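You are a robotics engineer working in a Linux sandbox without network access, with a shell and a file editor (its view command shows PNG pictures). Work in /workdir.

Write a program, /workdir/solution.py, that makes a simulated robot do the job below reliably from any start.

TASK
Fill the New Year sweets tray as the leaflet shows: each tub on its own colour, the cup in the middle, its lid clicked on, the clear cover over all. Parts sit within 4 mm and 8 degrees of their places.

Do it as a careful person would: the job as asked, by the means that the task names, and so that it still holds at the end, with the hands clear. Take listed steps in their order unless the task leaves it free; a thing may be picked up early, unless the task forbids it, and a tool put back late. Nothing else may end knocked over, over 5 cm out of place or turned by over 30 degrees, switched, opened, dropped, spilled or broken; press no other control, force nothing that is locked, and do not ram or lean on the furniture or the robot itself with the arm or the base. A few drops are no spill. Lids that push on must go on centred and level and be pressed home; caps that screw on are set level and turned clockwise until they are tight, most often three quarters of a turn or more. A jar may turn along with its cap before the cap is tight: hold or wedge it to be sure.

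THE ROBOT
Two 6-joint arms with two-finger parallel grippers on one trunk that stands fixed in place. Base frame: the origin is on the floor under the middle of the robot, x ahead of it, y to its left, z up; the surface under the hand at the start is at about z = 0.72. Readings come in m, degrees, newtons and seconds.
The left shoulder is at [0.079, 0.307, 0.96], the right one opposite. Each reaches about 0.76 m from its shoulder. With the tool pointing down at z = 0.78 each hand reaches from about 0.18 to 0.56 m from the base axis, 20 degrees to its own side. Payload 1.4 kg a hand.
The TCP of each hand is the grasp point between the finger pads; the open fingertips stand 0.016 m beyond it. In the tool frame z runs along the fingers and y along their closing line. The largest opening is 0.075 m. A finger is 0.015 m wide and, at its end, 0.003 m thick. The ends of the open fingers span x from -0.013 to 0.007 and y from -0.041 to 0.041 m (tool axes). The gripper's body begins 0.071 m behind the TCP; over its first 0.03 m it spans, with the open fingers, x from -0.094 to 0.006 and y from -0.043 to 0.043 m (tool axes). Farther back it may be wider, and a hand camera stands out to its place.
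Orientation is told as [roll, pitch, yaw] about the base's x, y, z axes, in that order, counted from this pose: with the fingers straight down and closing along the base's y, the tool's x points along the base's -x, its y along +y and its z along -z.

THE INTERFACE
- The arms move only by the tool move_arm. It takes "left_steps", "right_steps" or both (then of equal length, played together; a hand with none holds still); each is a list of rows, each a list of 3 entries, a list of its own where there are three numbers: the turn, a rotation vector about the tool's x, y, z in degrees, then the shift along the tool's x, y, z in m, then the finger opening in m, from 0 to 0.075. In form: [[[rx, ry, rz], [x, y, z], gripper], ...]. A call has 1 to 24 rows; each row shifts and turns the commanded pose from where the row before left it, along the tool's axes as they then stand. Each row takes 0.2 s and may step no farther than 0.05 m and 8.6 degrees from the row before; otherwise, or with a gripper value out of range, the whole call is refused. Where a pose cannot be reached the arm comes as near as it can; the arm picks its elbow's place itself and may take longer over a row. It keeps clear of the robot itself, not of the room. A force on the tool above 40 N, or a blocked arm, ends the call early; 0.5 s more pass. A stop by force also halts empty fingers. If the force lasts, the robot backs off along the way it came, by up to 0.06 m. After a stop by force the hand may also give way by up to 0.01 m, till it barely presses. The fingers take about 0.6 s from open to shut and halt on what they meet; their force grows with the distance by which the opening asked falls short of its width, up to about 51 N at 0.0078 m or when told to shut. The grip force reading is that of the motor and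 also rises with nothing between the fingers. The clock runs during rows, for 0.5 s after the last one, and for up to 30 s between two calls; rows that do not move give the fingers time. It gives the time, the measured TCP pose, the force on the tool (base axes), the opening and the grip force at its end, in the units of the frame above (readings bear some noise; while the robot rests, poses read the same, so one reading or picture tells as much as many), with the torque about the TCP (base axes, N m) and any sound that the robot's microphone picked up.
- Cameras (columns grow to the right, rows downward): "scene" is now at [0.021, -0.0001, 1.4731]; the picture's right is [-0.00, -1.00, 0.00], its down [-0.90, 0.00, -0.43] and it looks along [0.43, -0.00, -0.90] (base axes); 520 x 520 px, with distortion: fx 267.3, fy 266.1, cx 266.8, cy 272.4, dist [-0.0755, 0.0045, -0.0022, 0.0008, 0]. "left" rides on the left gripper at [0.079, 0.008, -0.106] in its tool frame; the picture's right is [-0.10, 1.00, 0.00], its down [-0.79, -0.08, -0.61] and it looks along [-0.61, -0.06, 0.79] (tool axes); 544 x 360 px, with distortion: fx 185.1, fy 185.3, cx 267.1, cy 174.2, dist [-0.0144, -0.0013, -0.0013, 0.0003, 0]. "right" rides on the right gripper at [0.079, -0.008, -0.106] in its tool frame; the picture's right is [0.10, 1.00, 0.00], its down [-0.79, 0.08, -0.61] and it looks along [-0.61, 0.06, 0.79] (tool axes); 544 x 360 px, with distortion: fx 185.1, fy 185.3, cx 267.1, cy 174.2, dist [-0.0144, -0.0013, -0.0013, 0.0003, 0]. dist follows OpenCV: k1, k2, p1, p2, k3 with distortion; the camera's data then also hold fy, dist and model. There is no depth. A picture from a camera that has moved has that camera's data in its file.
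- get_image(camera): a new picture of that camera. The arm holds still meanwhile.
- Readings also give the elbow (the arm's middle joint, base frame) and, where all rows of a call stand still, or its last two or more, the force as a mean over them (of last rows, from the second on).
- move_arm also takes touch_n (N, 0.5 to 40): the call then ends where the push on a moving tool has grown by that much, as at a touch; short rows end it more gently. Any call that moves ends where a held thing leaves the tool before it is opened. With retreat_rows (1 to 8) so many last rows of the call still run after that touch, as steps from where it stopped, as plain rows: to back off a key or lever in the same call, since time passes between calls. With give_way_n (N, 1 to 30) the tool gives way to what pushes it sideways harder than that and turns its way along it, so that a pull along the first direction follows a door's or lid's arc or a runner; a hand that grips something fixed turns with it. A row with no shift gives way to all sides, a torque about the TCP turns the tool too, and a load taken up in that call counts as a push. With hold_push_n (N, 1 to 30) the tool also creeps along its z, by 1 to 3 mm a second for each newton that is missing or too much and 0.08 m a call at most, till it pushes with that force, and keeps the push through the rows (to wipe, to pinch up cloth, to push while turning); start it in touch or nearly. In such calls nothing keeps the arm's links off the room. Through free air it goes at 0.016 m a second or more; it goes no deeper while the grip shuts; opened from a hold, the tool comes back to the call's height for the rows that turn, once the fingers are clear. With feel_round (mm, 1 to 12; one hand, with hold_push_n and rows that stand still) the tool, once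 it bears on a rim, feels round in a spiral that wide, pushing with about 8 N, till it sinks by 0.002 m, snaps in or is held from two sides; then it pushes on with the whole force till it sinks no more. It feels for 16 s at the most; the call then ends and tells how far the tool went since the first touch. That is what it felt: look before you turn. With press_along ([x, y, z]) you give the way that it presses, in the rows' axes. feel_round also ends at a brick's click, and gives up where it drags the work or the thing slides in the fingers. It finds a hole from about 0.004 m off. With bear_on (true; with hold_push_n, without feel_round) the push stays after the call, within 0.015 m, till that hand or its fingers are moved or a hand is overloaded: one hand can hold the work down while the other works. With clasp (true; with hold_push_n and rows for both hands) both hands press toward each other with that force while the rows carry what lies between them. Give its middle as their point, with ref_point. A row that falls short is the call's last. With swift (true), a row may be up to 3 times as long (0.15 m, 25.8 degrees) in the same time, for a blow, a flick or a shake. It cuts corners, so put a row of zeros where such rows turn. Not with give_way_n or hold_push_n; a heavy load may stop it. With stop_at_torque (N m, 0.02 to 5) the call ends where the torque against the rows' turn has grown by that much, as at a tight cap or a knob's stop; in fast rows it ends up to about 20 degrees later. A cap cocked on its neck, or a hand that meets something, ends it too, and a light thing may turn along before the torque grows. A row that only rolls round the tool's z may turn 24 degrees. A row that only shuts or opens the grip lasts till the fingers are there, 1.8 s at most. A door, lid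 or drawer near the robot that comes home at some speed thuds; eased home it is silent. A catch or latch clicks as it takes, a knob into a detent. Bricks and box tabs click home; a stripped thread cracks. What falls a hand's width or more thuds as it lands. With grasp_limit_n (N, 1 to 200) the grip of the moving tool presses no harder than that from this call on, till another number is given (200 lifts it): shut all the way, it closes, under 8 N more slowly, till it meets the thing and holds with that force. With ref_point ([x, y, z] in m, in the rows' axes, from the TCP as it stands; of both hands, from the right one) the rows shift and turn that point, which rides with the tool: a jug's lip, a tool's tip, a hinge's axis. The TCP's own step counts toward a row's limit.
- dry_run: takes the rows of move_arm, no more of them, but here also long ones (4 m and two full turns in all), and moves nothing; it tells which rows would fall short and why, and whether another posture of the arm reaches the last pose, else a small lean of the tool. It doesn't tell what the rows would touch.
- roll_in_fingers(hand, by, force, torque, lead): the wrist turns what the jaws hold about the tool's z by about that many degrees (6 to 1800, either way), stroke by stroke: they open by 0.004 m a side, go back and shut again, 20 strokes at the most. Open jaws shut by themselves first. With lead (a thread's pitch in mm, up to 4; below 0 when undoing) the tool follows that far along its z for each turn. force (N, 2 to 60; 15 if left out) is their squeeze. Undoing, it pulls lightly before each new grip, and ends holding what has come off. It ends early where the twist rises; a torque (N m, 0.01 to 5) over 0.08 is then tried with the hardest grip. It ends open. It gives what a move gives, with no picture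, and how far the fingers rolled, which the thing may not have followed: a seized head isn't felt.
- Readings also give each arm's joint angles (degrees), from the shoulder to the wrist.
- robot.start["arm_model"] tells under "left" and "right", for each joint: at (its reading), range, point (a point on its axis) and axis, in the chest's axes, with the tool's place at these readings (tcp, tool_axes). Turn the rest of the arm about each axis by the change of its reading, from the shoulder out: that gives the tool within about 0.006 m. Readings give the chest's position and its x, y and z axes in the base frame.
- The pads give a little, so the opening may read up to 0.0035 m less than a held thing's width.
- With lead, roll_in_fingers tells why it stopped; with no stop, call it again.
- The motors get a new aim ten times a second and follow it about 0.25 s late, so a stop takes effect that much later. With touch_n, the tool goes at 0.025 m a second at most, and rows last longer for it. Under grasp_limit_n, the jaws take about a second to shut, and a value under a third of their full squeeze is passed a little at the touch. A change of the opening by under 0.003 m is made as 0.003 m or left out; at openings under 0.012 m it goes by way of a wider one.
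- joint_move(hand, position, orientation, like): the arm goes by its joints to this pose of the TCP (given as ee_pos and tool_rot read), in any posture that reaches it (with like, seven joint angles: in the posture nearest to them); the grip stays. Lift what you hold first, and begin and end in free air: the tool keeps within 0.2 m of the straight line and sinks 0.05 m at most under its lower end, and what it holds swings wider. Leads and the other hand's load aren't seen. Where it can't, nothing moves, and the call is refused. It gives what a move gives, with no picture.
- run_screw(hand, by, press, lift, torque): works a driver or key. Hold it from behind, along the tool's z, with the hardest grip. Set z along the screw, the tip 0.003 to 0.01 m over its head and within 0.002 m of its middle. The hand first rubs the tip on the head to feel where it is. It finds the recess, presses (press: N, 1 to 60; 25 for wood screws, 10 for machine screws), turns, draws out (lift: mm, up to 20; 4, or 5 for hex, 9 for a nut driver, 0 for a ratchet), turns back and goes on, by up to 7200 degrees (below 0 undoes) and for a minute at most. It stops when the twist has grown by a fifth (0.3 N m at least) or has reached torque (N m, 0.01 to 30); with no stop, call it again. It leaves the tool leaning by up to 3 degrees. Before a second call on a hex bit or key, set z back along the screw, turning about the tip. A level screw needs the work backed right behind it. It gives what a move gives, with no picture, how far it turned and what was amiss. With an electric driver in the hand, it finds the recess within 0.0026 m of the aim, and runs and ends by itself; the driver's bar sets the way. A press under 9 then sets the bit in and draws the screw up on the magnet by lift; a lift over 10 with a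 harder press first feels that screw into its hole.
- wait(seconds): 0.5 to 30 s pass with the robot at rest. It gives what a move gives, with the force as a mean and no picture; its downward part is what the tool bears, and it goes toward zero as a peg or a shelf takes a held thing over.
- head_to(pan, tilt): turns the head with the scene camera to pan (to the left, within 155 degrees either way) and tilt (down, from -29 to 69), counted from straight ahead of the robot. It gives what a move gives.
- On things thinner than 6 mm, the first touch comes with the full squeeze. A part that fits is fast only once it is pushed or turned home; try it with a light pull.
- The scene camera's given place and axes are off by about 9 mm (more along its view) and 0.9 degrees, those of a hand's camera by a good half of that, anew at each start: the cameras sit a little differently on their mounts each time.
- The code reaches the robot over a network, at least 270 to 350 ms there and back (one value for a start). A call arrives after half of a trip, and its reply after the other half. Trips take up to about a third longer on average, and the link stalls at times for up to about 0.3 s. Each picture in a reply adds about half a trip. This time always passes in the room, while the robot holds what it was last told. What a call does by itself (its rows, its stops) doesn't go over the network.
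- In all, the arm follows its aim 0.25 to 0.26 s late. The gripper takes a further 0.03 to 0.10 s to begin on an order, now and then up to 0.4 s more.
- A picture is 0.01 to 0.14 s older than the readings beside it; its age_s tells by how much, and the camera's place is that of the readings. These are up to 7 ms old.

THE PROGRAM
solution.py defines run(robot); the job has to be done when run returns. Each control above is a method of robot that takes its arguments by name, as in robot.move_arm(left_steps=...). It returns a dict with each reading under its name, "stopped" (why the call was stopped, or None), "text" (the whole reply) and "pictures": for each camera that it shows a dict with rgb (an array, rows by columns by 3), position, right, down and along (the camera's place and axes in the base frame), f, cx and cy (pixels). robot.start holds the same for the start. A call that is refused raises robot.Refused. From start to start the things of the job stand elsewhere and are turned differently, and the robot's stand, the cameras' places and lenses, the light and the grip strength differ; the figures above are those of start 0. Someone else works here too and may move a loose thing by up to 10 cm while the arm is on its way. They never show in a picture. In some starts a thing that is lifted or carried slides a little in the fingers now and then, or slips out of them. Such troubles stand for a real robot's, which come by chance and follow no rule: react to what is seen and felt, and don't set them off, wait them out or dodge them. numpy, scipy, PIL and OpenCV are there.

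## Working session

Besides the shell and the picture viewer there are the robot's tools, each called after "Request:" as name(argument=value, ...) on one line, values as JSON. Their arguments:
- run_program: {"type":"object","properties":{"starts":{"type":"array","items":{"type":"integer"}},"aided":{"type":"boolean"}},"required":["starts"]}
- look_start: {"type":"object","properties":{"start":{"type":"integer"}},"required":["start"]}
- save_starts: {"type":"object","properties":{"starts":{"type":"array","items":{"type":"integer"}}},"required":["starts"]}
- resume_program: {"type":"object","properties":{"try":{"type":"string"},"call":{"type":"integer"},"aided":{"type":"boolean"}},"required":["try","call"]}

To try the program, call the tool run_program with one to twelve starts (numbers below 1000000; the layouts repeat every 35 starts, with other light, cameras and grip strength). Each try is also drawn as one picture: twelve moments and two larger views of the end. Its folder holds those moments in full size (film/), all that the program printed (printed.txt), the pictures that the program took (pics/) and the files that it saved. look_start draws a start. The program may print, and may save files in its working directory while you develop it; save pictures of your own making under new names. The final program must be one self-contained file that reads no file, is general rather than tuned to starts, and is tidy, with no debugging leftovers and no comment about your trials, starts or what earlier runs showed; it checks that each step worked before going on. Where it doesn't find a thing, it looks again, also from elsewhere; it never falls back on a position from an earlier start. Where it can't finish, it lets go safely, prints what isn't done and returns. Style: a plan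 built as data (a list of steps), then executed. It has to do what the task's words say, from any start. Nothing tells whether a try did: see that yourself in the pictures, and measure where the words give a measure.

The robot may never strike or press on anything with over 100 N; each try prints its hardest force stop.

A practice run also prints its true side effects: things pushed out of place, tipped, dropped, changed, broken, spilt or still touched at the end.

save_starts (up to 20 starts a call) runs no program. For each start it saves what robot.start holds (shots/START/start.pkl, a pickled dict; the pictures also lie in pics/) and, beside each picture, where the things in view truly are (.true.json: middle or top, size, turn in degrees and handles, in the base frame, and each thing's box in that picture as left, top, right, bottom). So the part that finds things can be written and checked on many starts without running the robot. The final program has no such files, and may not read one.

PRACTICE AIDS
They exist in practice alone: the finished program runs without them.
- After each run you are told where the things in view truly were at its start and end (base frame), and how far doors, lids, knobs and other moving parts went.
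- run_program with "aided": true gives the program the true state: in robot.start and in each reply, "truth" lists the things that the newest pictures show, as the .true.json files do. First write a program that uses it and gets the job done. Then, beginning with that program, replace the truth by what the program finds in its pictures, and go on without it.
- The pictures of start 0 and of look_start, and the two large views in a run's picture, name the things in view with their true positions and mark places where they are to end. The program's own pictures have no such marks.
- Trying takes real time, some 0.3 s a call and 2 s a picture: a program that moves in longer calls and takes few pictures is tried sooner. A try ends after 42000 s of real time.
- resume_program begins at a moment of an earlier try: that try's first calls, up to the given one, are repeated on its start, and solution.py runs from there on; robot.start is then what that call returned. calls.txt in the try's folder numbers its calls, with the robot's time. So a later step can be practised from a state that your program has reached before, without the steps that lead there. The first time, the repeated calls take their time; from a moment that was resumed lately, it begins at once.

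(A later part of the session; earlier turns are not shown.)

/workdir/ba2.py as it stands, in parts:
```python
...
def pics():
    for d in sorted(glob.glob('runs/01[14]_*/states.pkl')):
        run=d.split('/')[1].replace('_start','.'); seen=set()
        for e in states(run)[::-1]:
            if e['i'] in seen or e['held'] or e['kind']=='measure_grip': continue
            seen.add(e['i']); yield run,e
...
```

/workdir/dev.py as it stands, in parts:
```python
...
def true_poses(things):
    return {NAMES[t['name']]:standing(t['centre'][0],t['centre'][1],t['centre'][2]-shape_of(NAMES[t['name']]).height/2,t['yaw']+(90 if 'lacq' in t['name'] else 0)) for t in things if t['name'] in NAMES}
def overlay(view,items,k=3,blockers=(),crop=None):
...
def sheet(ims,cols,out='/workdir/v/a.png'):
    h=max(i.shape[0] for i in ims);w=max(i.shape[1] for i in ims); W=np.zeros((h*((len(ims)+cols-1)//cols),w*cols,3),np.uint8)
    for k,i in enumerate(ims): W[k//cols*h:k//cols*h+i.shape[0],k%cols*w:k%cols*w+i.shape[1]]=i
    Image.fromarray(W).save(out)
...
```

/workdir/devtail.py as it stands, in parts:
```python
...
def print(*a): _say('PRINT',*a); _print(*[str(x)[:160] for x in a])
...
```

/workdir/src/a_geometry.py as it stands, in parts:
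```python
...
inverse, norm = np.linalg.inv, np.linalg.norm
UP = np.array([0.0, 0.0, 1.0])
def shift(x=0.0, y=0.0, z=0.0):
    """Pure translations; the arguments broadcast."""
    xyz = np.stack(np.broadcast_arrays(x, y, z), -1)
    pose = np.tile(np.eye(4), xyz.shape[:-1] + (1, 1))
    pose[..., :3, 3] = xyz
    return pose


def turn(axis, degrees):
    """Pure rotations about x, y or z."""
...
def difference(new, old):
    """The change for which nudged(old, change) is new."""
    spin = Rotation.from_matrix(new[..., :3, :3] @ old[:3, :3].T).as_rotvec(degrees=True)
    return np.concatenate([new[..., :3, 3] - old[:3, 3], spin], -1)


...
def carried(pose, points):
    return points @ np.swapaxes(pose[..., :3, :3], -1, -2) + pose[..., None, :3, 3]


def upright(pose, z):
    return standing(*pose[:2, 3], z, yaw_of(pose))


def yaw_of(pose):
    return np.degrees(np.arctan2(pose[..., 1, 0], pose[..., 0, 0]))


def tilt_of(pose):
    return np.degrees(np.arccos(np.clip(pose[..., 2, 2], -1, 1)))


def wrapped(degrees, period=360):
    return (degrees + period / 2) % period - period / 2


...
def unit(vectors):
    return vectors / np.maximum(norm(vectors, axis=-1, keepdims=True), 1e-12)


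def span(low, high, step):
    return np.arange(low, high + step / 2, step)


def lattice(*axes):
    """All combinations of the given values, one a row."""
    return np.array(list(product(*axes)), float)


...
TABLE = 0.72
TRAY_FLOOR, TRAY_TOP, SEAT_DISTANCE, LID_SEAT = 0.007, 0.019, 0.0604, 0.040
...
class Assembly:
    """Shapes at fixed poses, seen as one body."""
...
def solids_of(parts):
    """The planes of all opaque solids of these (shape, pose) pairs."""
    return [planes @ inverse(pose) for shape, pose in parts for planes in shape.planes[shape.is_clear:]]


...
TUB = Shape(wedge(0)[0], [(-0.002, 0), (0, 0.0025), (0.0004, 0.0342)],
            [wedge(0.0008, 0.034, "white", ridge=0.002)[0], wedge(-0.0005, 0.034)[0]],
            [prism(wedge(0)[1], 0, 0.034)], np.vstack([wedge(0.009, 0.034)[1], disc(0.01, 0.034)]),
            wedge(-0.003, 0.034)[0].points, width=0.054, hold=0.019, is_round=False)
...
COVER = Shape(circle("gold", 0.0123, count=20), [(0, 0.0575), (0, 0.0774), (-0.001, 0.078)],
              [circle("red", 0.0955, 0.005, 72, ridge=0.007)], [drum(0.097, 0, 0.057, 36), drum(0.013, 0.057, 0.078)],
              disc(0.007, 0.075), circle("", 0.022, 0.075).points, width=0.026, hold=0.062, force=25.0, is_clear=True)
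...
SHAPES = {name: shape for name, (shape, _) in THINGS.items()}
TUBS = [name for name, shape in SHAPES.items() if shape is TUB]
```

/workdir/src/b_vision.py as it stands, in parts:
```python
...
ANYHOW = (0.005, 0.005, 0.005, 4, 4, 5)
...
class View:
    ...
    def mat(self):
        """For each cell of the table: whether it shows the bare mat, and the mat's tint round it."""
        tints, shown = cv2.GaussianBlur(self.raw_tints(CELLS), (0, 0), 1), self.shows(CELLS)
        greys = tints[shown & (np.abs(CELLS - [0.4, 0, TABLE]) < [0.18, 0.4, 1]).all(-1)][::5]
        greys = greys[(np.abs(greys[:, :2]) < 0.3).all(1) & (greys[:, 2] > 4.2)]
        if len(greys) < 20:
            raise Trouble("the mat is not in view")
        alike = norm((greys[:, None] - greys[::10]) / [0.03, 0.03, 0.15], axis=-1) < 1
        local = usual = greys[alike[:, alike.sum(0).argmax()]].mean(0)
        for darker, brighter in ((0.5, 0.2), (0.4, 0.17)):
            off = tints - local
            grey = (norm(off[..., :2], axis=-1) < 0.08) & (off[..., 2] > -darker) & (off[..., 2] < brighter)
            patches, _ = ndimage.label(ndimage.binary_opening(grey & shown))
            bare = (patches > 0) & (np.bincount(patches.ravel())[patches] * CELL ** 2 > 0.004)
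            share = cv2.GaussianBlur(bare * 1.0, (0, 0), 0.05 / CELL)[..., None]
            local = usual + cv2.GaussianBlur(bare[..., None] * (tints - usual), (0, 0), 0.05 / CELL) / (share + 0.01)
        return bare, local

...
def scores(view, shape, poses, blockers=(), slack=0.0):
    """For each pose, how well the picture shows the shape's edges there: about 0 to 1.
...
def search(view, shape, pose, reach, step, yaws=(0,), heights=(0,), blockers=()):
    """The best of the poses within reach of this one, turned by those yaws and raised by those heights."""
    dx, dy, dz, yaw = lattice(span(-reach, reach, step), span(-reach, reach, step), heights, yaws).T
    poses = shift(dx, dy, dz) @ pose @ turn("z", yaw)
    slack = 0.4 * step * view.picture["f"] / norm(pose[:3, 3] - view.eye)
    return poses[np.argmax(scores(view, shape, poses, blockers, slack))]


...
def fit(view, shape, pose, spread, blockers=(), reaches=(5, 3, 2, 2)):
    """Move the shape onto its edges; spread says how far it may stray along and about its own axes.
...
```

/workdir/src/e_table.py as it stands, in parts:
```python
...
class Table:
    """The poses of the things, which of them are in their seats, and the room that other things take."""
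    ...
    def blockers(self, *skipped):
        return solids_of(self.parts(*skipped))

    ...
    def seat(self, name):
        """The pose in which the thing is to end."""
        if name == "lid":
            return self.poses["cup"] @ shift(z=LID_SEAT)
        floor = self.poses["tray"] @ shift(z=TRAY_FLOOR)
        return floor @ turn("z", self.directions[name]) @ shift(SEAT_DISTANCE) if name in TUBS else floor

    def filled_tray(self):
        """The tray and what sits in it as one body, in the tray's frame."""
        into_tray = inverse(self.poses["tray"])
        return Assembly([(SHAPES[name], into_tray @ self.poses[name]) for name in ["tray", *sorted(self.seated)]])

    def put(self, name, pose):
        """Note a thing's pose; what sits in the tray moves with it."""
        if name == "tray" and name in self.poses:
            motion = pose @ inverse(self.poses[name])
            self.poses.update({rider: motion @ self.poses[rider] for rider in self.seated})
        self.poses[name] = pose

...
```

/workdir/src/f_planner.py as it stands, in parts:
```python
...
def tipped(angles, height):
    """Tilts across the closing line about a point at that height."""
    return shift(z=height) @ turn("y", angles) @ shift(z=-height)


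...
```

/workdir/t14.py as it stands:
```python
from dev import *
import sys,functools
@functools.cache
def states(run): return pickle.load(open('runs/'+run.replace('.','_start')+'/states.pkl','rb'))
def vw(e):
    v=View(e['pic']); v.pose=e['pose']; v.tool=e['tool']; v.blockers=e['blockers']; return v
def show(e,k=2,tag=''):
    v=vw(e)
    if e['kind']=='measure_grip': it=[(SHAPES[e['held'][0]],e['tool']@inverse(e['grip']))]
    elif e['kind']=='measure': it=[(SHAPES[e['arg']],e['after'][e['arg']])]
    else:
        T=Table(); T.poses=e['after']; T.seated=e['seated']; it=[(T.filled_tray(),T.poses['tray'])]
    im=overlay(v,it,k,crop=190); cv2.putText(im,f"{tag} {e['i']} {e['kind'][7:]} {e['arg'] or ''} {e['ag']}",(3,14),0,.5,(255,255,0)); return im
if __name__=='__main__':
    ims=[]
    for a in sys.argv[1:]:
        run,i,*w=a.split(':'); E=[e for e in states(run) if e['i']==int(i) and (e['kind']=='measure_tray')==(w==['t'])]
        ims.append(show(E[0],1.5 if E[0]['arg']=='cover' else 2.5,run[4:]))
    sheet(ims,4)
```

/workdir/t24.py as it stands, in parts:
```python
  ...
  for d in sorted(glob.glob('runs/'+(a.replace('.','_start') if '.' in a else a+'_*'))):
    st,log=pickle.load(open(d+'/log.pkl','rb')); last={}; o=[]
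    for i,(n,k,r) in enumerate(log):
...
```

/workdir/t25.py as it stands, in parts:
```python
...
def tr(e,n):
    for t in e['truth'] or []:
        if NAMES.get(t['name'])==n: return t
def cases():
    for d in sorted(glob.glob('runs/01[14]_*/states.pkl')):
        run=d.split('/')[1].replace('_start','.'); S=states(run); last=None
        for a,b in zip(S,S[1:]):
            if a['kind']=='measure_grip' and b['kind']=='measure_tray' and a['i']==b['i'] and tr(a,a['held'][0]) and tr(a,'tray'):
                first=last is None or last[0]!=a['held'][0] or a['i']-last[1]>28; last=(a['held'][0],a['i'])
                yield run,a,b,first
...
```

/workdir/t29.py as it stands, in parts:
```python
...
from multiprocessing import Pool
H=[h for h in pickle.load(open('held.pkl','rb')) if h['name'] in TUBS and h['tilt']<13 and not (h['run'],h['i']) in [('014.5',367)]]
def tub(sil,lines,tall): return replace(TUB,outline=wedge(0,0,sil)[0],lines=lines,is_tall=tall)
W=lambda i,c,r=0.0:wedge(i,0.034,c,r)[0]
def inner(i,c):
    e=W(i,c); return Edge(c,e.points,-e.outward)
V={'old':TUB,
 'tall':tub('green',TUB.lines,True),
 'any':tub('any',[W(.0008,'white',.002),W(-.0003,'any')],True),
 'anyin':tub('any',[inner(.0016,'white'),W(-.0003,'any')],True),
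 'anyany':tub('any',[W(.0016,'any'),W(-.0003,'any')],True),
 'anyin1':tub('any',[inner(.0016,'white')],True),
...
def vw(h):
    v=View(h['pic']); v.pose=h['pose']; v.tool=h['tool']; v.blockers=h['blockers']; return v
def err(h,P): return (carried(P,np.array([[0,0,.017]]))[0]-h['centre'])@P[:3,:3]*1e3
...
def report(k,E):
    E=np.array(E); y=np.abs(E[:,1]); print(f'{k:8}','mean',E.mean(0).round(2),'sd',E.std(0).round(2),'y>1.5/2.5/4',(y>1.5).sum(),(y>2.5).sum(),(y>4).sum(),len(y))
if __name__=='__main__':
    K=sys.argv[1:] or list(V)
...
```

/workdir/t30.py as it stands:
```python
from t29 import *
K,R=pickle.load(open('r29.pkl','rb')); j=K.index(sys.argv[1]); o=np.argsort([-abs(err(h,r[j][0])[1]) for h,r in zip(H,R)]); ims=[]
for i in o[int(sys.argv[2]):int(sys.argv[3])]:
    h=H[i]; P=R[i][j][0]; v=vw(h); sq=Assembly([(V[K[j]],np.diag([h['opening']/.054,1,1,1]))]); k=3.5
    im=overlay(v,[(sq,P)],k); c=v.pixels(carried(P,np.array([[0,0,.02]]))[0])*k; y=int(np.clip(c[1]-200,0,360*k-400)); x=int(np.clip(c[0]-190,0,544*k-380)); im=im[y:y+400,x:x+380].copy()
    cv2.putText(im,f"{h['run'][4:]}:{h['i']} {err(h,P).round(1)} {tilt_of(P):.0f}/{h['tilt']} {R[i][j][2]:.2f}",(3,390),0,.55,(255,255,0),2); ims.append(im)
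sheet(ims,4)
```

```bash
cd /workdir && cat > t32.py <<'EOF'
from t29 import *
K,R=pickle.load(open('r29.pkl','rb'))
def ap(h,P):
    e=(carried(P,np.array([[0,0,.017]]))[0]-h['centre'])*1e3; s=unit(h['centre']-h['pose'][:3,3]); p=unit(np.cross(np.cross(s,UP),s)); return e@s,e@p
A=np.array([[ap(h,h['tool']@inverse(h['grip'])),ap(h,h['old'])]+[ap(h,x[0]) for x in r] for h,r in zip(H,R)])
for j,k in enumerate(['exp','logged']+K): print(k,'along',np.median(A[:,j,0]).round(2),(1.48*np.median(abs(A[:,j,0]-np.median(A[:,j,0])))).round(2),'perp',np.median(A[:,j,1]).round(2),(1.48*np.median(abs(A[:,j,1]-np.median(A[:,j,1])))).round(2))
if len(sys.argv)>1:
  for h,a in zip(H,A):
    g=h['grip']; print(h['run'][4:],h['i'],h['name'][:2],f"L{np.degrees(np.arctan2(-g[2,0],-g[2,2])):.0f}",h['opening'],' '.join(f'{x:.0f}' for x in a[:,0]),'|',' '.join(f'{x:.1f}' for x in a[[1,4,5],1]))
EOF
python t32.py 1
```

```text
exp along -1.46 2.02 perp 0.8 1.31
logged along -0.65 1.5 perp 0.84 1.01
old along -1.18 1.84 perp 0.3 1.03
tall along -1.33 1.95 perp 0.24 1.03
any along -1.0 1.9 perp 0.2 0.93
anyin along -0.77 1.67 perp 0.27 0.9
anyany along -1.13 2.05 perp 0.4 0.89
anyin1 along -0.9 1.45 perp 0.35 1.06
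anyr along -1.71 1.7 perp 0.35 1.1
1 142 gr L25 0.0516 2 1 -1 -2 -1 -1 -1 -1 -2 | -0.1 -0.7 -0.8
1 224 pi L30 0.0522 0 1 -0 -0 0 0 -0 0 0 | 0.2 -0.3 -0.3
1 318 or L10 0.0513 3 4 6 1 -0 0 0 0 1 | -1.3 -1.5 0.5
1 373 wh L45 0.0519 2 1 4 3 -1 -1 -1 -0 -0 | 0.6 -0.1 -0.1
1 409 br L20 0.0522 -1 0 -0 -1 1 1 1 -0 -2 | 0.1 -1.2 -1.0
1 491 ye L10 0.0519 -2 2 3 2 -2 -1 -2 -3 -4 | -2.0 -0.4 -0.1
0 86 gr L35 0.054 -1 -1 2 1 2 0 -0 -1 2 | 1.1 -1.5 -1.3
0 159 pi L50 0.0524 -2 -0 0 0 0 0 -1 1 1 | 1.3 0.8 0.7
0 281 pi L50 0.0528 11 -0 8 3 3 2 7 4 5 | 1.2 -0.3 -0.2
13 134 gr L40 0.0518 -2 -1 -2 -2 -2 -2 -3 -2 -2 | -0.3 -0.8 -0.8
13 216 pi L40 0.0524 -1 -0 -0 -1 -1 -1 -2 -0 -1 | 1.7 1.1 1.2
13 236 pi L39 0.0524 0 1 3 1 -0 -1 -1 -0 0 | 1.3 0.5 0.6
13 275 or L20 0.0524 -1 -0 -1 -1 -0 1 1 0 -0 | 1.2 0.7 0.4
13 317 wh L30 0.0524 -1 -1 -0 -0 -1 -0 -1 0 -0 | 0.5 0.5 0.3
13 389 br L20 0.0524 -3 -2 -1 -2 -2 -1 -2 -1 -2 | 1.4 1.2 0.8
16 155 gr L35 0.0526 1 1 1 0 0 1 1 1 0 | 1.3 0.8 0.7
16 236 pi L50 0.0526 -3 -3 -4 -4 -4 -4 -4 -3 -4 | 1.0 0.7 0.8
16 283 pi L50 0.0522 -3 -3 -4 -4 -4 0 -4 -2 -4 | 1.1 0.9 2.2
16 298 pi L50 0.0522 -2 -2 -3 -3 -3 0 -6 -3 -4 | -0.1 -0.3 0.3
16 317 pi L49 0.052 -5 -3 -4 -4 -5 -7 -7 -7 -5 | 0.2 -0.2 0.1
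16 330 pi L51 0.052 -4 -4 -5 -5 -5 -5 -4 -5 -5 | 0.2 -0.2 -0.1
2 85 gr L35 0.0525 1 0 -1 -1 -1 -1 -1 -1 -1 | 0.6 -0.5 -0.5
2 166 pi L50 0.0517 -5 -0 -2 -2 -2 -3 -3 -3 -2 | 1.3 1.0 1.1
2 185 pi L53 0.0517 -1 -0 -2 -2 -2 -0 -2 0 -2 | 0.5 0.1 -2.6
2 197 pi L52 0.0517 -1 -1 -2 -3 -3 -3 -3 -3 -3 | 1.0 0.6 0.7
2 276 or L15 0.0523 -1 -1 5 4 2 1 1 0 -2 | 2.2 0.7 0.9
23 133 gr L35 0.0524 -0 0 -1 -1 -1 -1 -1 -1 -1 | 0.3 -0.6 -0.6
23 172 pi L20 0.0524 -0 1 -1 -1 1 1 0 0 0 | 1.4 -0.1 0.1
23 213 or L10 0.0524 -0 -1 7 6 1 1 1 -0 -1 | 2.2 0.5 0.9
23 271 wh L5 0.0524 -2 -2 -2 -3 -3 -2 -3 -2 -2 | 1.4 1.2 1.2
23 319 wh L15 0.052 -3 -2 -1 -1 -1 -1 -1 -1 -1 | 1.0 0.2 0.4
23 370 br L25 0.0524 -1 -1 -2 -2 -2 -2 -2 -2 -2 | 2.3 0.8 1.2
23 470 ye L20 0.0524 -1 -2 -4 -4 -1 -2 -2 -3 -2 | 1.8 0.3 0.5
3 87 gr L35 0.0525 4 2 0 0 0 0 -0 0 0 | 0.6 -0.5 -0.4
3 121 pi L40 0.0525 -1 -1 -2 -2 -3 -2 -4 -2 -3 | 0.7 0.3 0.0
3 197 or L10 0.0525 0 -0 5 4 1 -1 -1 -1 5 | 1.2 -1.8 0.1
3 237 wh L20 0.0525 -2 -1 -2 -2 -2 -1 -2 -2 -2 | 2.2 1.2 1.2
3 290 br L20 0.0536 -3 2 4 3 3 6 6 3 3 | 1.9 1.0 2.3
3 337 ye L10 0.0525 2 -1 2 1 2 0 0 -0 -2 | -2.2 0.4 0.7
3 376 ye L10 0.0525 -2 -2 -3 -3 -1 0 -0 -1 -3 | 2.6 0.9 1.4
5 84 gr L5 0.0525 0 0 0 -0 -0 0 0 1 -0 | 0.6 0.3 0.2
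5 126 gr L35 0.0525 -2 -1 -1 -1 -1 -1 -1 -1 -1 | 0.4 -0.1 -0.1
5 146 gr L33 0.0525 -0 -0 -1 -1 -1 -1 -2 -1 -1 | -0.0 -0.4 -0.3
5 186 pi L35 0.0525 -3 -1 -2 -2 -2 -2 -2 -2 -2 | 1.5 0.8 0.6
5 203 pi L34 0.0525 0 1 -0 -1 -0 -0 -0 -0 -1 | 1.3 0.1 0.2
5 277 or L15 0.0525 -1 -0 -3 -3 3 -1 -1 -1 -2 | 1.3 -0.2 0.3
5 317 wh L-20 0.0525 -3 -4 -5 -3 -4 -3 -3 -3 -4 | 0.4 0.1 0.1
6 119 gr L35 0.0515 1 2 1 0 0 0 0 1 0 | 1.1 0.4 0.3
6 209 pi L35 0.0522 -3 -2 -2 -3 -3 -2 -5 -2 -2 | -1.0 -1.7 -1.8
6 227 pi L36 0.0515 -2 -2 -2 -2 -3 -3 -3 -2 -2 | -0.3 -1.5 -1.5
6 245 pi L35 0.0515 -2 -2 -1 -3 -3 -3 -3 -2 -2 | -0.8 -2.0 -1.9
6 264 pi L34 0.0515 -2 -1 -1 -2 -3 -3 -3 -2 -2 | 0.4 -0.6 -0.7
6 348 or L10 0.0522 -3 -2 -3 -4 1 -2 -1 -1 -3 | 0.6 -1.1 -0.5
6 390 or L10 0.0517 -6 -5 -3 -3 -0 1 1 -1 -3 | -0.7 -1.8 -1.1
6 438 wh L10 0.0522 -4 -4 -4 -4 -4 -4 -4 -3 -4 | 3.6 3.4 3.5
6 484 wh L15 0.0517 -4 -3 -3 -3 -3 -2 -3 -3 -3 | -0.6 -0.8 -0.7
6 518 wh L10 0.0522 -5 -4 -3 -3 -3 -3 -3 -3 -3 | 4.0 3.9 3.9
6 556 wh L-20 0.0529 -2 -2 -1 -2 -2 -2 -2 -2 -2 | 2.5 2.3 2.3
6 603 wh L15 0.0522 -5 -4 -2 -2 -2 -2 -3 -2 -2 | -0.4 -0.4 -0.2
6 647 wh L40 0.0522 -2 -2 -1 -1 -3 -2 -3 -2 -2 | -0.2 -0.8 -0.9
6 692 br L5 0.0534 -5 2 1 1 1 2 1 2 1 | 2.1 1.7 0.8
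6 739 br L5 0.0515 -1 -0 0 0 0 0 0 1 0 | 2.0 1.9 2.0
6 783 ye L20 0.0517 -7 1 -2 -2 2 6 2 4 -0 | 2.2 0.3 1.1
6 803 ye L22 0.0515 -1 -1 4 3 1 1 1 7 0 | 2.2 0.6 0.8
6 845 ye L15 0.0534 2 7 9 8 3 3 3 3 3 | -0.2 1.4 1.5
7 125 gr L35 0.0524 4 2 0 0 0 0 -0 0 -0 | 0.9 -0.2 -0.2
7 168 pi L40 0.0524 -2 -1 -2 -2 -2 -3 -3 -2 -2 | 0.3 -0.2 -0.1
7 216 or L5 0.0524 -1 7 6 6 4 0 -1 -2 5 | -2.6 -2.5 -1.0
7 259 wh L10 0.0522 -4 -3 -2 -3 -3 -3 -3 -2 -3 | 2.4 2.2 2.2
7 317 br L10 0.0524 0 1 -0 -0 -1 -0 -0 0 -0 | 2.4 2.1 2.1
7 396 ye L10 0.0524 -4 -1 -3 -3 -2 -1 -1 -1 -3 | -0.0 2.8 2.8
7 412 ye L15 0.0524 -2 -2 -2 -2 -2 -1 -2 -2 -2 | -0.9 -1.1 2.3
7 565 ye L35 0.0524 -1 -0 -2 -3 -2 -2 -2 -2 -3 | 2.7 2.1 2.1
8 131 gr L40 0.0524 -1 0 -0 -1 -1 -1 -1 -0 -1 | 0.8 0.2 0.3
8 169 pi L45 0.0524 -3 -1 -2 -2 -2 -2 -2 -2 -2 | 0.5 0.1 0.0
8 244 or L20 0.0524 -2 -1 -3 -3 -1 -1 -0 -1 -2 | 0.6 -0.1 -0.3
8 290 wh L10 0.0536 -5 1 -0 -0 -1 1 1 -1 -0 | 0.1 -1.4 -0.9
8 334 br L10 0.0521 -1 -1 -0 -1 -1 -1 -1 -1 -1 | 0.9 0.8 0.7
8 406 ye L35 0.0524 -1 -0 -2 -1 -1 -2 -3 -2 -1 | 2.6 2.1 2.3
9 90 gr L5 0.0526 -1 -0 -0 -0 -0 -0 -0 0 -0 | 0.8 0.6 0.3
9 135 gr L35 0.0526 -2 -1 -1 -1 -1 -1 -1 -1 -1 | -0.4 -0.7 -0.8
9 174 pi L40 0.0523 0 1 1 0 -1 -1 -1 0 1 | 0.7 0.2 0.1
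```

```bash
cd /workdir && cat > t28.py <<'EOF'
# benchmark set for in-hand poses -> held.pkl
from t25 import *
out=[]
for run,a,b,first in cases():
    n=a['held'][0]; st,log=pickle.load(open('runs/'+run.replace('.','_start')+'/log.pkl','rb')) if not out or out[-1]['run']!=run else (st,log)
    hand=log[a['i']-1][1]['camera']; op=[r for m,k,r in log[:a['i']] if hand+'_opening' in r][-1][hand+'_opening']
    T0=b['after']['tray']; t=tr(a,'tray'); th=tr(a,n); tp=true_poses(a['truth'])
    TT=upright(tp['tray'],TABLE); TT=TT@turn('z',60*round(wrapped(yaw_of(T0)-yaw_of(TT))/60))
    TB=Table(); TB.poses=dict(b['after']); TB.seated=b['seated']; TB.directions=b['dirs']
    for s in TB.seated: TB.poses[s]=T0@inverse(TT)@upright(tp[s],TABLE+(.0066 if s!='lid' else .0475)) if s in tp else TB.seat(s)
    T=fit(vw(b),TB.filled_tray(),T0,(0.005,0.005,0.004,0.7,0.7,3),solids_of([(SHAPES[n],a['tool']@inverse(a['grip']))])+TB.blockers('tray',*TB.seated),(4,3,2,2))[0]
    c=np.array(th['centre'])+T[:3,3]-TT[:3,3]+np.cross(np.radians(difference(T,upright(T,0))[3:]),np.array(th['centre'])-TT[:3,3])
    out.append(dict(run=run,i=a['i'],name=n,pic=a['pic'],pose=a['pose'],tool=a['tool'],blockers=a['blockers'],grip=a['held'][1],old=a['tool']@inverse(a['grip']),opening=op,centre=c,yaw=th['yaw']+wrapped(yaw_of(T)-yaw_of(TT)),tilt=th.get('tilt',0),first=first,tray=T,tray0=T0,b=b))
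pickle.dump(out,open('held.pkl','wb')); z=np.array([[o['tray'][2,3]-TABLE,o['tray0'][2,3]-TABLE] for o in out])*1e3; print(z.mean(0),z.std(0),np.mean([tilt_of(o['tray']) for o in out]))
EOF
OMP_NUM_THREADS=1 python t28.py; python t32.py; python - <<'EOF'
import sys; sys.argv=['x']
from t29 import *
K,R=pickle.load(open('r29.pkl','rb'))
report('exp',[err(h,h['tool']@inverse(h['grip'])) for h in H]); report('logged',[err(h,h['old']) for h in H])
for j,k in enumerate(K): report(k,[err(h,r[j][0]) for h,r in zip(H,R)])
EOF
```

```text
[1.09641117 0.08563919] [0.93282535 0.94526932] 0.7393608423360308
exp along -0.39 1.9 perp 0.38 0.95
logged along 0.29 1.52 perp 0.55 0.95
old along -0.47 1.56 perp 0.03 0.9
tall along -0.79 1.63 perp -0.0 0.91
any along -0.07 1.58 perp -0.28 0.88
anyin along 0.07 1.6 perp -0.09 0.7
anyany along -0.37 1.74 perp 0.01 0.79
anyin1 along -0.12 1.29 perp -0.1 0.78
anyr along -0.68 1.72 perp -0.03 0.85
exp      mean [ 0.16 -0.27  0.54] sd [0.57 2.29 1.57] y>1.5/2.5/4 40 17 4 82
logged   mean [ 0.15 -0.18  0.  ] sd [0.54 1.74 1.55] y>1.5/2.5/4 39 10 1 82
old      mean [ 0.14  0.01 -0.41] sd [0.53 2.2  2.05] y>1.5/2.5/4 36 14 5 82
tall     mean [ 0.18 -0.16 -0.23] sd [0.53 1.87 1.89] y>1.5/2.5/4 33 15 2 82
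any      mean [ 0.21 -0.29 -0.38] sd [0.53 1.67 1.18] y>1.5/2.5/4 27 12 1 82
anyin    mean [ 0.23 -0.31 -0.32] sd [0.55 1.8  0.98] y>1.5/2.5/4 28 11 4 82
anyany   mean [ 0.23 -0.38 -0.05] sd [0.55 2.   0.98] y>1.5/2.5/4 32 15 5 82
anyin1   mean [ 0.24 -0.34 -0.24] sd [0.53 1.86 0.98] y>1.5/2.5/4 28 11 5 82
anyr     mean [ 0.18 -0.16 -0.06] sd [0.52 1.7  1.41] y>1.5/2.5/4 35 11 2 82
```

```bash
cd /workdir && python t30.py anyin1 0 12
```

```text
(no output)
```

View /workdir/v/a.png

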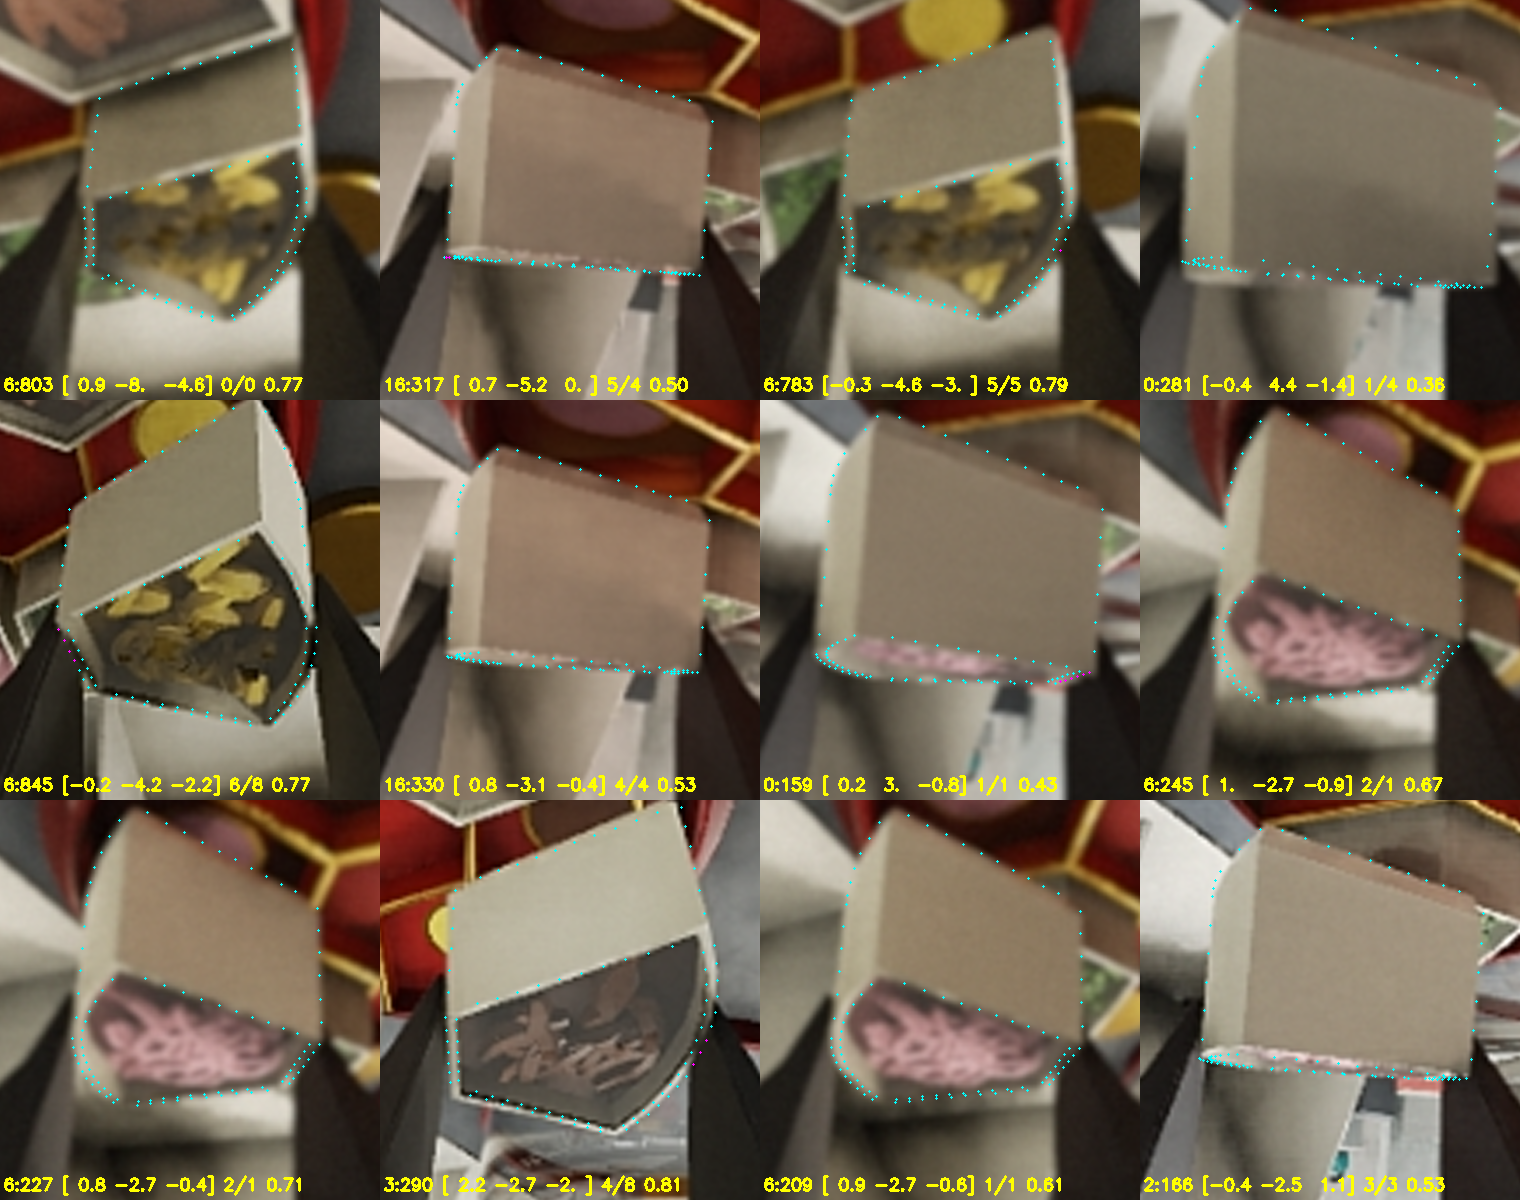

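```bash
cd /workdir && cat > t33.py <<'EOF'
from t29 import *
H=[h for h in H if np.degrees(np.arctan2(-h['grip'][2,0],-h['grip'][2,2]))<47]
for h in H:
    if h['first'] and h['opening']>.0533 and h['tilt']>4 and (h['run'],h['i'])!=('014.6',845):   # rigid cant
        g=shift(z=.0033)@h['grip']; h['grip']=max([tipped(a,.019)@g for a in (-7,7)],key=lambda G:scores(vw(h),TUB,(h['tool']@inverse(G))[None],slack=2)[0])
V['anyrin']=tub('any',[W(.0008,'white',.002),inner(.0018,'white')],True)
V['anyin2']=tub('any',[inner(.002,'white')],True)
V['anyin3']=tub('any',[inner(.0013,'white')],True)
V['anyold']=tub('any',TUB.lines,True)
def est2(h,v,sh,prior,pen,reaches):
    sq=Assembly([(sh,np.diag([h['opening']/.054,1,1,1]))]); ex=h['tool']@inverse(h['grip'])
    sw,y,z=lattice(span(-8,8,4),span(-.012,.012,.001),span(-.009,.005,.001)).T
    S=ex@shift(z=.019)@turn('x',sw)@shift(0,y,z-.019)
    sc=scores(v,sq,S,slack=0.3); d=np.sqrt((y/.0025)**2+(z/.001)**2+(sw/2)**2)
    return [fit(v,sq,S[(sc-p*np.minimum(d,4)).argmax()],pr,reaches=reaches)[0] for p in pen for pr in prior]
PEN=(0.02,0.05); PR=[(.0007,.0003,.0002,.5,1,1.5),(.0007,.0007,.0004,1,1,1.5),(.0007,.002,.001,1.5,1,1.5)]
def one(h):
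    v=vw(h); return [est2(h,v,V[k],PR,PEN,(2,2)) for k in K]
if __name__=='__main__':
    K=sys.argv[1:]
    R=Pool(2).map(one,H); pickle.dump((K,R),open('r33.pkl','wb'))
    report('exp',[err(h,h['tool']@inverse(h['grip'])) for h in H]); report('logged',[err(h,h['old']) for h in H])
    for j,k in enumerate(K):
        for m in range(6): report(k+str(m),[err(h,r[j][m]) for h,r in zip(H,R)])
EOF
OMP_NUM_THREADS=1 timeout 560 python t33.py any anyin anyin1 anyrin anyold anyin2 anyin3 | cut -c1-10,35-
```

```text
exp      msd [0.57 1.95 1.43] y>1.5/2.5/4 34 14 3 72
logged   msd [0.52 1.79 1.64] y>1.5/2.5/4 34 10 1 72
any0     msd [0.5 1.5 1.2] y>1.5/2.5/4 17 5 1 72
any1     msd [0.5  1.47 1.21] y>1.5/2.5/4 15 5 1 72
any2     msd [0.5  1.5  1.22] y>1.5/2.5/4 19 6 1 72
any3     msd [0.5  1.49 1.  ] y>1.5/2.5/4 18 9 0 72
any4     msd [0.49 1.47 0.97] y>1.5/2.5/4 19 9 0 72
any5     msd [0.48 1.45 0.88] y>1.5/2.5/4 21 6 0 72
anyin0   msd [0.55 1.99 1.19] y>1.5/2.5/4 27 10 2 72
anyin1   msd [0.53 1.84 1.13] y>1.5/2.5/4 20 7 2 72
anyin2   msd [0.52 1.72 1.  ] y>1.5/2.5/4 21 6 2 72
anyin3   msd [0.52 1.91 1.32] y>1.5/2.5/4 20 9 2 72
anyin4   msd [0.52 1.86 1.22] y>1.5/2.5/4 17 8 2 72
anyin5   msd [0.5  1.76 1.03] y>1.5/2.5/4 22 8 2 72
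anyin10  msd [0.5  1.88 1.15] y>1.5/2.5/4 29 7 2 72
anyin11  msd [0.5  1.77 1.07] y>1.5/2.5/4 26 5 2 72
anyin12  msd [0.5  1.66 0.9 ] y>1.5/2.5/4 22 7 3 72
anyin13  msd [0.5  1.72 1.14] y>1.5/2.5/4 24 9 1 72
anyin14  msd [0.49 1.63 1.04] y>1.5/2.5/4 23 8 1 72
anyin15  msd [0.49 1.51 0.86] y>1.5/2.5/4 23 7 1 72
anyrin0  msd [0.45 1.53 1.02] y>1.5/2.5/4 21 8 1 72
anyrin1  msd [0.45 1.44 0.95] y>1.5/2.5/4 20 7 1 72
anyrin2  msd [0.45 1.38 0.85] y>1.5/2.5/4 22 4 0 72
anyrin3  msd [0.46 1.51 0.99] y>1.5/2.5/4 21 9 0 72
anyrin4  msd [0.46 1.43 0.91] y>1.5/2.5/4 19 8 0 72
anyrin5  msd [0.45 1.36 0.81] y>1.5/2.5/4 20 5 0 72
anyold0  msd [0.47 1.8  1.57] y>1.5/2.5/4 22 8 2 72
anyold1  msd [0.46 1.68 1.54] y>1.5/2.5/4 21 6 1 72
anyold2  msd [0.46 1.63 1.54] y>1.5/2.5/4 26 4 1 72
anyold3  msd [0.46 1.53 1.03] y>1.5/2.5/4 21 10 0 72
anyold4  msd [0.45 1.45 0.99] y>1.5/2.5/4 21 9 0 72
anyold5  msd [0.44 1.39 0.93] y>1.5/2.5/4 25 6 0 72
anyin20  msd [0.48 1.86 1.21] y>1.5/2.5/4 23 8 2 72
anyin21  msd [0.48 1.76 1.14] y>1.5/2.5/4 21 7 2 72
anyin22  msd [0.48 1.62 0.97] y>1.5/2.5/4 25 6 2 72
anyin23  msd [0.5  1.67 1.13] y>1.5/2.5/4 20 11 1 72
anyin24  msd [0.5  1.59 1.05] y>1.5/2.5/4 20 10 1 72
anyin25  msd [0.48 1.49 0.87] y>1.5/2.5/4 23 7 1 72
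anyin30  msd [0.52 2.22 1.19] y>1.5/2.5/4 31 8 4 72
anyin31  msd [0.51 2.04 1.14] y>1.5/2.5/4 27 7 3 72
anyin32  msd [0.5  1.88 1.  ] y>1.5/2.5/4 22 8 3 72
anyin33  msd [0.51 1.8  1.21] y>1.5/2.5/4 27 9 3 72
anyin34  msd [0.5  1.66 1.1 ] y>1.5/2.5/4 22 8 1 72
anyin35  msd [0.49 1.54 0.86] y>1.5/2.5/4 23 6 1 72
```

```bash
cd /workdir && cat > t34.py <<'EOF'
# seat checks and hover measures
from t29 import *
import t14,t25,glob
V['anyrin']=tub('any',[W(.0008,'white',.002),inner(.0018,'white')],True)
V['grrin']=tub('green',[W(.0008,'white',.002),inner(.0018,'white')],True)
def cs():
    for d in sorted(glob.glob('runs/01[14]_*/states.pkl')):
        run=d.split('/')[1].replace('_start','.'); S=t14.states(run)
        for a,b in zip(S,S[1:]):
            if b['kind']=='measure' and b['arg'] in TUBS and t25.tr(b,b['arg']) and a['kind']=='measure_tray' and a['i']==b['i'] and t25.tr(b,'tray'): yield run,b
def one(c):
    run,b=c; v=t14.vw(b); n=b['arg']; tp=true_poses(b['truth']); T0=b['poses']['tray']
    TT=upright(tp['tray'],TABLE); TT=TT@turn('z',60*round(wrapped(yaw_of(T0)-yaw_of(TT))/60))
    TB=Table(); TB.poses=dict(b['poses']); TB.seated=set(b['seated']); TB.directions=b['dirs']; o=[]
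    for s in TB.seated: TB.poses[s]=TB.seat(s)
    for k in K:
        SHAPES.update({t:V[k] for t in TUBS}); sh=V[k]
        TB.put('tray',fit(v,TB.filled_tray(),T0,(0.005,0.005,0.002,0.5,0.5,3),TB.blockers('tray',*TB.seated),(4,3,2,2))[0])
        seat=TB.seat(n); bl=TB.blockers(n)
        P,ag=fit(v,sh,search(v,sh,seat,.01,.002,(-6,0,6),(0,.004,.008,.012),bl),ANYHOW,bl)
        Q,aq=fit(v,sh,seat,(.0012,.0012,.0003,.3,.3,1.5),bl,(3,2,2))
        true=inverse(TT@shift(z=TRAY_FLOOR)@turn('z',TB.directions[n])@shift(SEAT_DISTANCE))@tp[n]
        o.append((difference(inverse(seat)@P,shift()),ag,difference(inverse(seat)@Q,shift()),aq,scores(v,sh,np.array([P,Q]),bl),true[:3,3],t25.tr(b,n)['tilt']))
    return run,b['i'],n,o
if __name__=='__main__':
    K=sys.argv[1:]; R=Pool(2).map(one,list(cs()),2)
    for j,k in enumerate(K):
        ok=[r for r in R if r[3][j][5][2]<.0015]; D=np.array([r[3][j][0]-np.r_[r[3][j][5],0,0,0] for r in ok])*[1e3,1e3,1e3,1,1,1]; E=np.array([r[3][j][2]-np.r_[r[3][j][5],0,0,0] for r in ok])*1e3
        print(k,len(ok),'free mean',D.mean(0).round(1),'sd',D.std(0).round(1),'max',abs(D).max(0).round(1),'seated sd',E.std(0)[:2].round(1),'true',(np.array([r[3][j][5] for r in ok])*1e3).mean(0).round(1),(np.array([r[3][j][5] for r in ok])*1e3).std(0).round(1))
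        for r in R:
            d,ag,e,aq,sc,t,tl=r[3][j]
            if t[2]>.0015 or sc[0]-sc[1]>.1 or aq<.5 or d[2]>.003 or abs(d[3:5]).max()>4: print('  ',r[0][4:],r[1],r[2][:3],(d*[1e3,1e3,1e3,1,1,1]).round(0),round(ag,2),round(aq,2),sc.round(2),'true',(t*1e3).round(0),tl)
EOF
OMP_NUM_THREADS=1 timeout 560 python t34.py old anyrin grrin
```

```text
old 66 free mean [ 0.2  0.2  0.5 -0.1  0.   0.1] sd [1.  1.5 1.6 1.1 0.9 0.8] max [ 6.2  5.7 12.1  5.9  3.9  2.9] seated sd [0.4 0.6] true [-0.3  0.1  0. ] [0.5 0.8 0. ]
   0 299 pin [ 6.  5. 12.  2.  1.  2.] 0.46 0.44 [0.4  0.43] true [ 0. -1.  0.] 0
   16 349 pin [ 2. -0.  2.  2. -2. -2.] 0.59 0.49 [0.49 0.5 ] true [0. 0. 0.] 0
   3 356 yel [-0. -7.  8. -4.  4. -1.] 0.87 0.35 [0.77 0.44] true [-0. -4.  7.] 11
   6 822 yel [-3. -4.  2. -6.  4. -2.] 0.85 0.86 [0.82 0.82] true [-0.  0.  0.] 0
anyrin 66 free mean [ 0.2 -0.3 -0.1 -0.1 -0.1 -0. ] sd [0.4 0.9 0.4 0.5 0.3 0.6] max [1.4 1.9 1.5 1.6 0.9 1.4] seated sd [0.4 0.7] true [-0.3  0.1  0. ] [0.5 0.8 0. ]
   3 356 yel [ 0. -2.  7. -2.  2.  2.] 0.73 0.36 [0.79 0.49] true [-0. -4.  7.] 11
grrin 66 free mean [ 0.2 -0.2 -0.2 -0.1 -0.1 -0. ] sd [0.4 0.9 0.4 0.4 0.3 0.6] max [1.4 2.2 1.5 1.7 0.9 1.4] seated sd [0.4 0.7] true [-0.3  0.1  0. ] [0.5 0.8 0. ]
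   3 356 yel [-1. -8.  8. -9.  5. -0.] 0.96 0.35 [0.88 0.44] true [-0. -4.  7.] 11
```

```bash
cd /workdir && sed -i "s/^V\['anyin2'\]/V['grrin']=tub('green',[W(.0008,'white',.002),inner(.0018,'white')],True)\nV['anyin2']/" t33.py && OMP_NUM_THREADS=1 timeout 560 python t33.py grrin | cut -c1-10,35-; cat t7.py
```

```text
exp      msd [0.57 1.95 1.43] y>1.5/2.5/4 34 14 3 72
logged   msd [0.52 1.79 1.64] y>1.5/2.5/4 34 10 1 72
grrin0   msd [0.46 1.57 1.46] y>1.5/2.5/4 22 8 1 72
grrin1   msd [0.46 1.5  1.44] y>1.5/2.5/4 19 7 1 72
grrin2   msd [0.46 1.42 1.44] y>1.5/2.5/4 22 5 1 72
grrin3   msd [0.47 1.46 1.08] y>1.5/2.5/4 21 8 0 72
grrin4   msd [0.46 1.37 1.03] y>1.5/2.5/4 17 7 0 72
grrin5   msd [0.45 1.29 0.96] y>1.5/2.5/4 18 4 0 72
from dev import *
import time,sys
from multiprocessing import Pool
def one(s):
    d=pickle.load(open(f'shots/{s}/start.pkl','rb')); v=View(d['pictures']['scene']); T=true_poses(json.load(open(f'shots/{s}/pics/000_scene.true.json'))['things'])
    F={n:discover(v,n) for n in THINGS}; o=[]; ims=[]; st=[]
    ok=[n for n in T if F[n] is not None and norm(F[n][:2,3]-T[n][:2,3])<0.05]; off=np.median([F[n][:2,3]-T[n][:2,3] for n in ok],0)
    for n in T:
        p=shift(*off)@T[n]; P=np.vstack([carried(p,SHAPES[n].corners*[.9,.9,1]),carried(p,SHAPES[n].face)])
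        t=v.tints(P); hid=((t[:,2]<-0.55)&(norm(t[:,:2],axis=1)<0.2)).mean()>0.08
        good=n in ok and norm(F[n][:2,3]-p[:2,3])<.013 and (n not in TUBS or abs(wrapped(yaw_of(F[n])-yaw_of(p)))<8)
        if hid: continue
        L=LAST.get(n,[]); other=[m for m,q in L if norm(np.array(q)-p[:2,3])>0.03]
        if good: st.append((n,L[0][0],max(other+[0])))
        else: o.append(f'{n} {L[:2]}'); ims.append(overlay(v,[(SHAPES[n],p)],4,crop=90))
    return o,ims,st
R=Pool(2).map(one,range(35)); st={}
for s,(o,i,t) in enumerate(R):
    if o: print(s,'; '.join(o).replace('np.float64',''))
    for n,a,b in t: st.setdefault(n,[]).append([a,b,a-b])
for n,a in st.items(): print(n,len(a),np.round(np.percentile(a,[0,50,100],axis=0).T,2).tolist())
sheet([i for r in R for i in r[1]],10)
```

```bash
cd /workdir && cat > t35.py <<'EOF'
from t25 import *
ims=[]
for d in sorted(glob.glob('runs/01[14]_*/states.pkl')):
    run=d.split('/')[1].replace('_start','.')
    for e in states(run):
        if (e['kind']=='measure' and e['arg']=='cover') or (e['kind']=='measure_grip' and e['held'][0]=='cover'):
            t=tr(e,'cover'); P=e['after']['cover'] if e['kind']=='measure' else e['tool']@inverse(e['grip'])
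            if t is None or norm(e['tool'][:2,3]-P[:2,3])>.06: continue
            im=overlay(vw(e),[(COVER,P)],1); cv2.putText(im,f"{run[4:]}:{e['i']} {e['ag']} {((carried(P,np.array([[0,0,.039]]))[0]-t['centre'])*1e3).round()}",(3,14),0,.5,(255,255,0),2); ims.append(im[:,50:500])
print(len(ims)); sheet(ims[:1]+ims[3:7]+ims[8::3][:7],4)
EOF
python t35.py
```

```text
35
```

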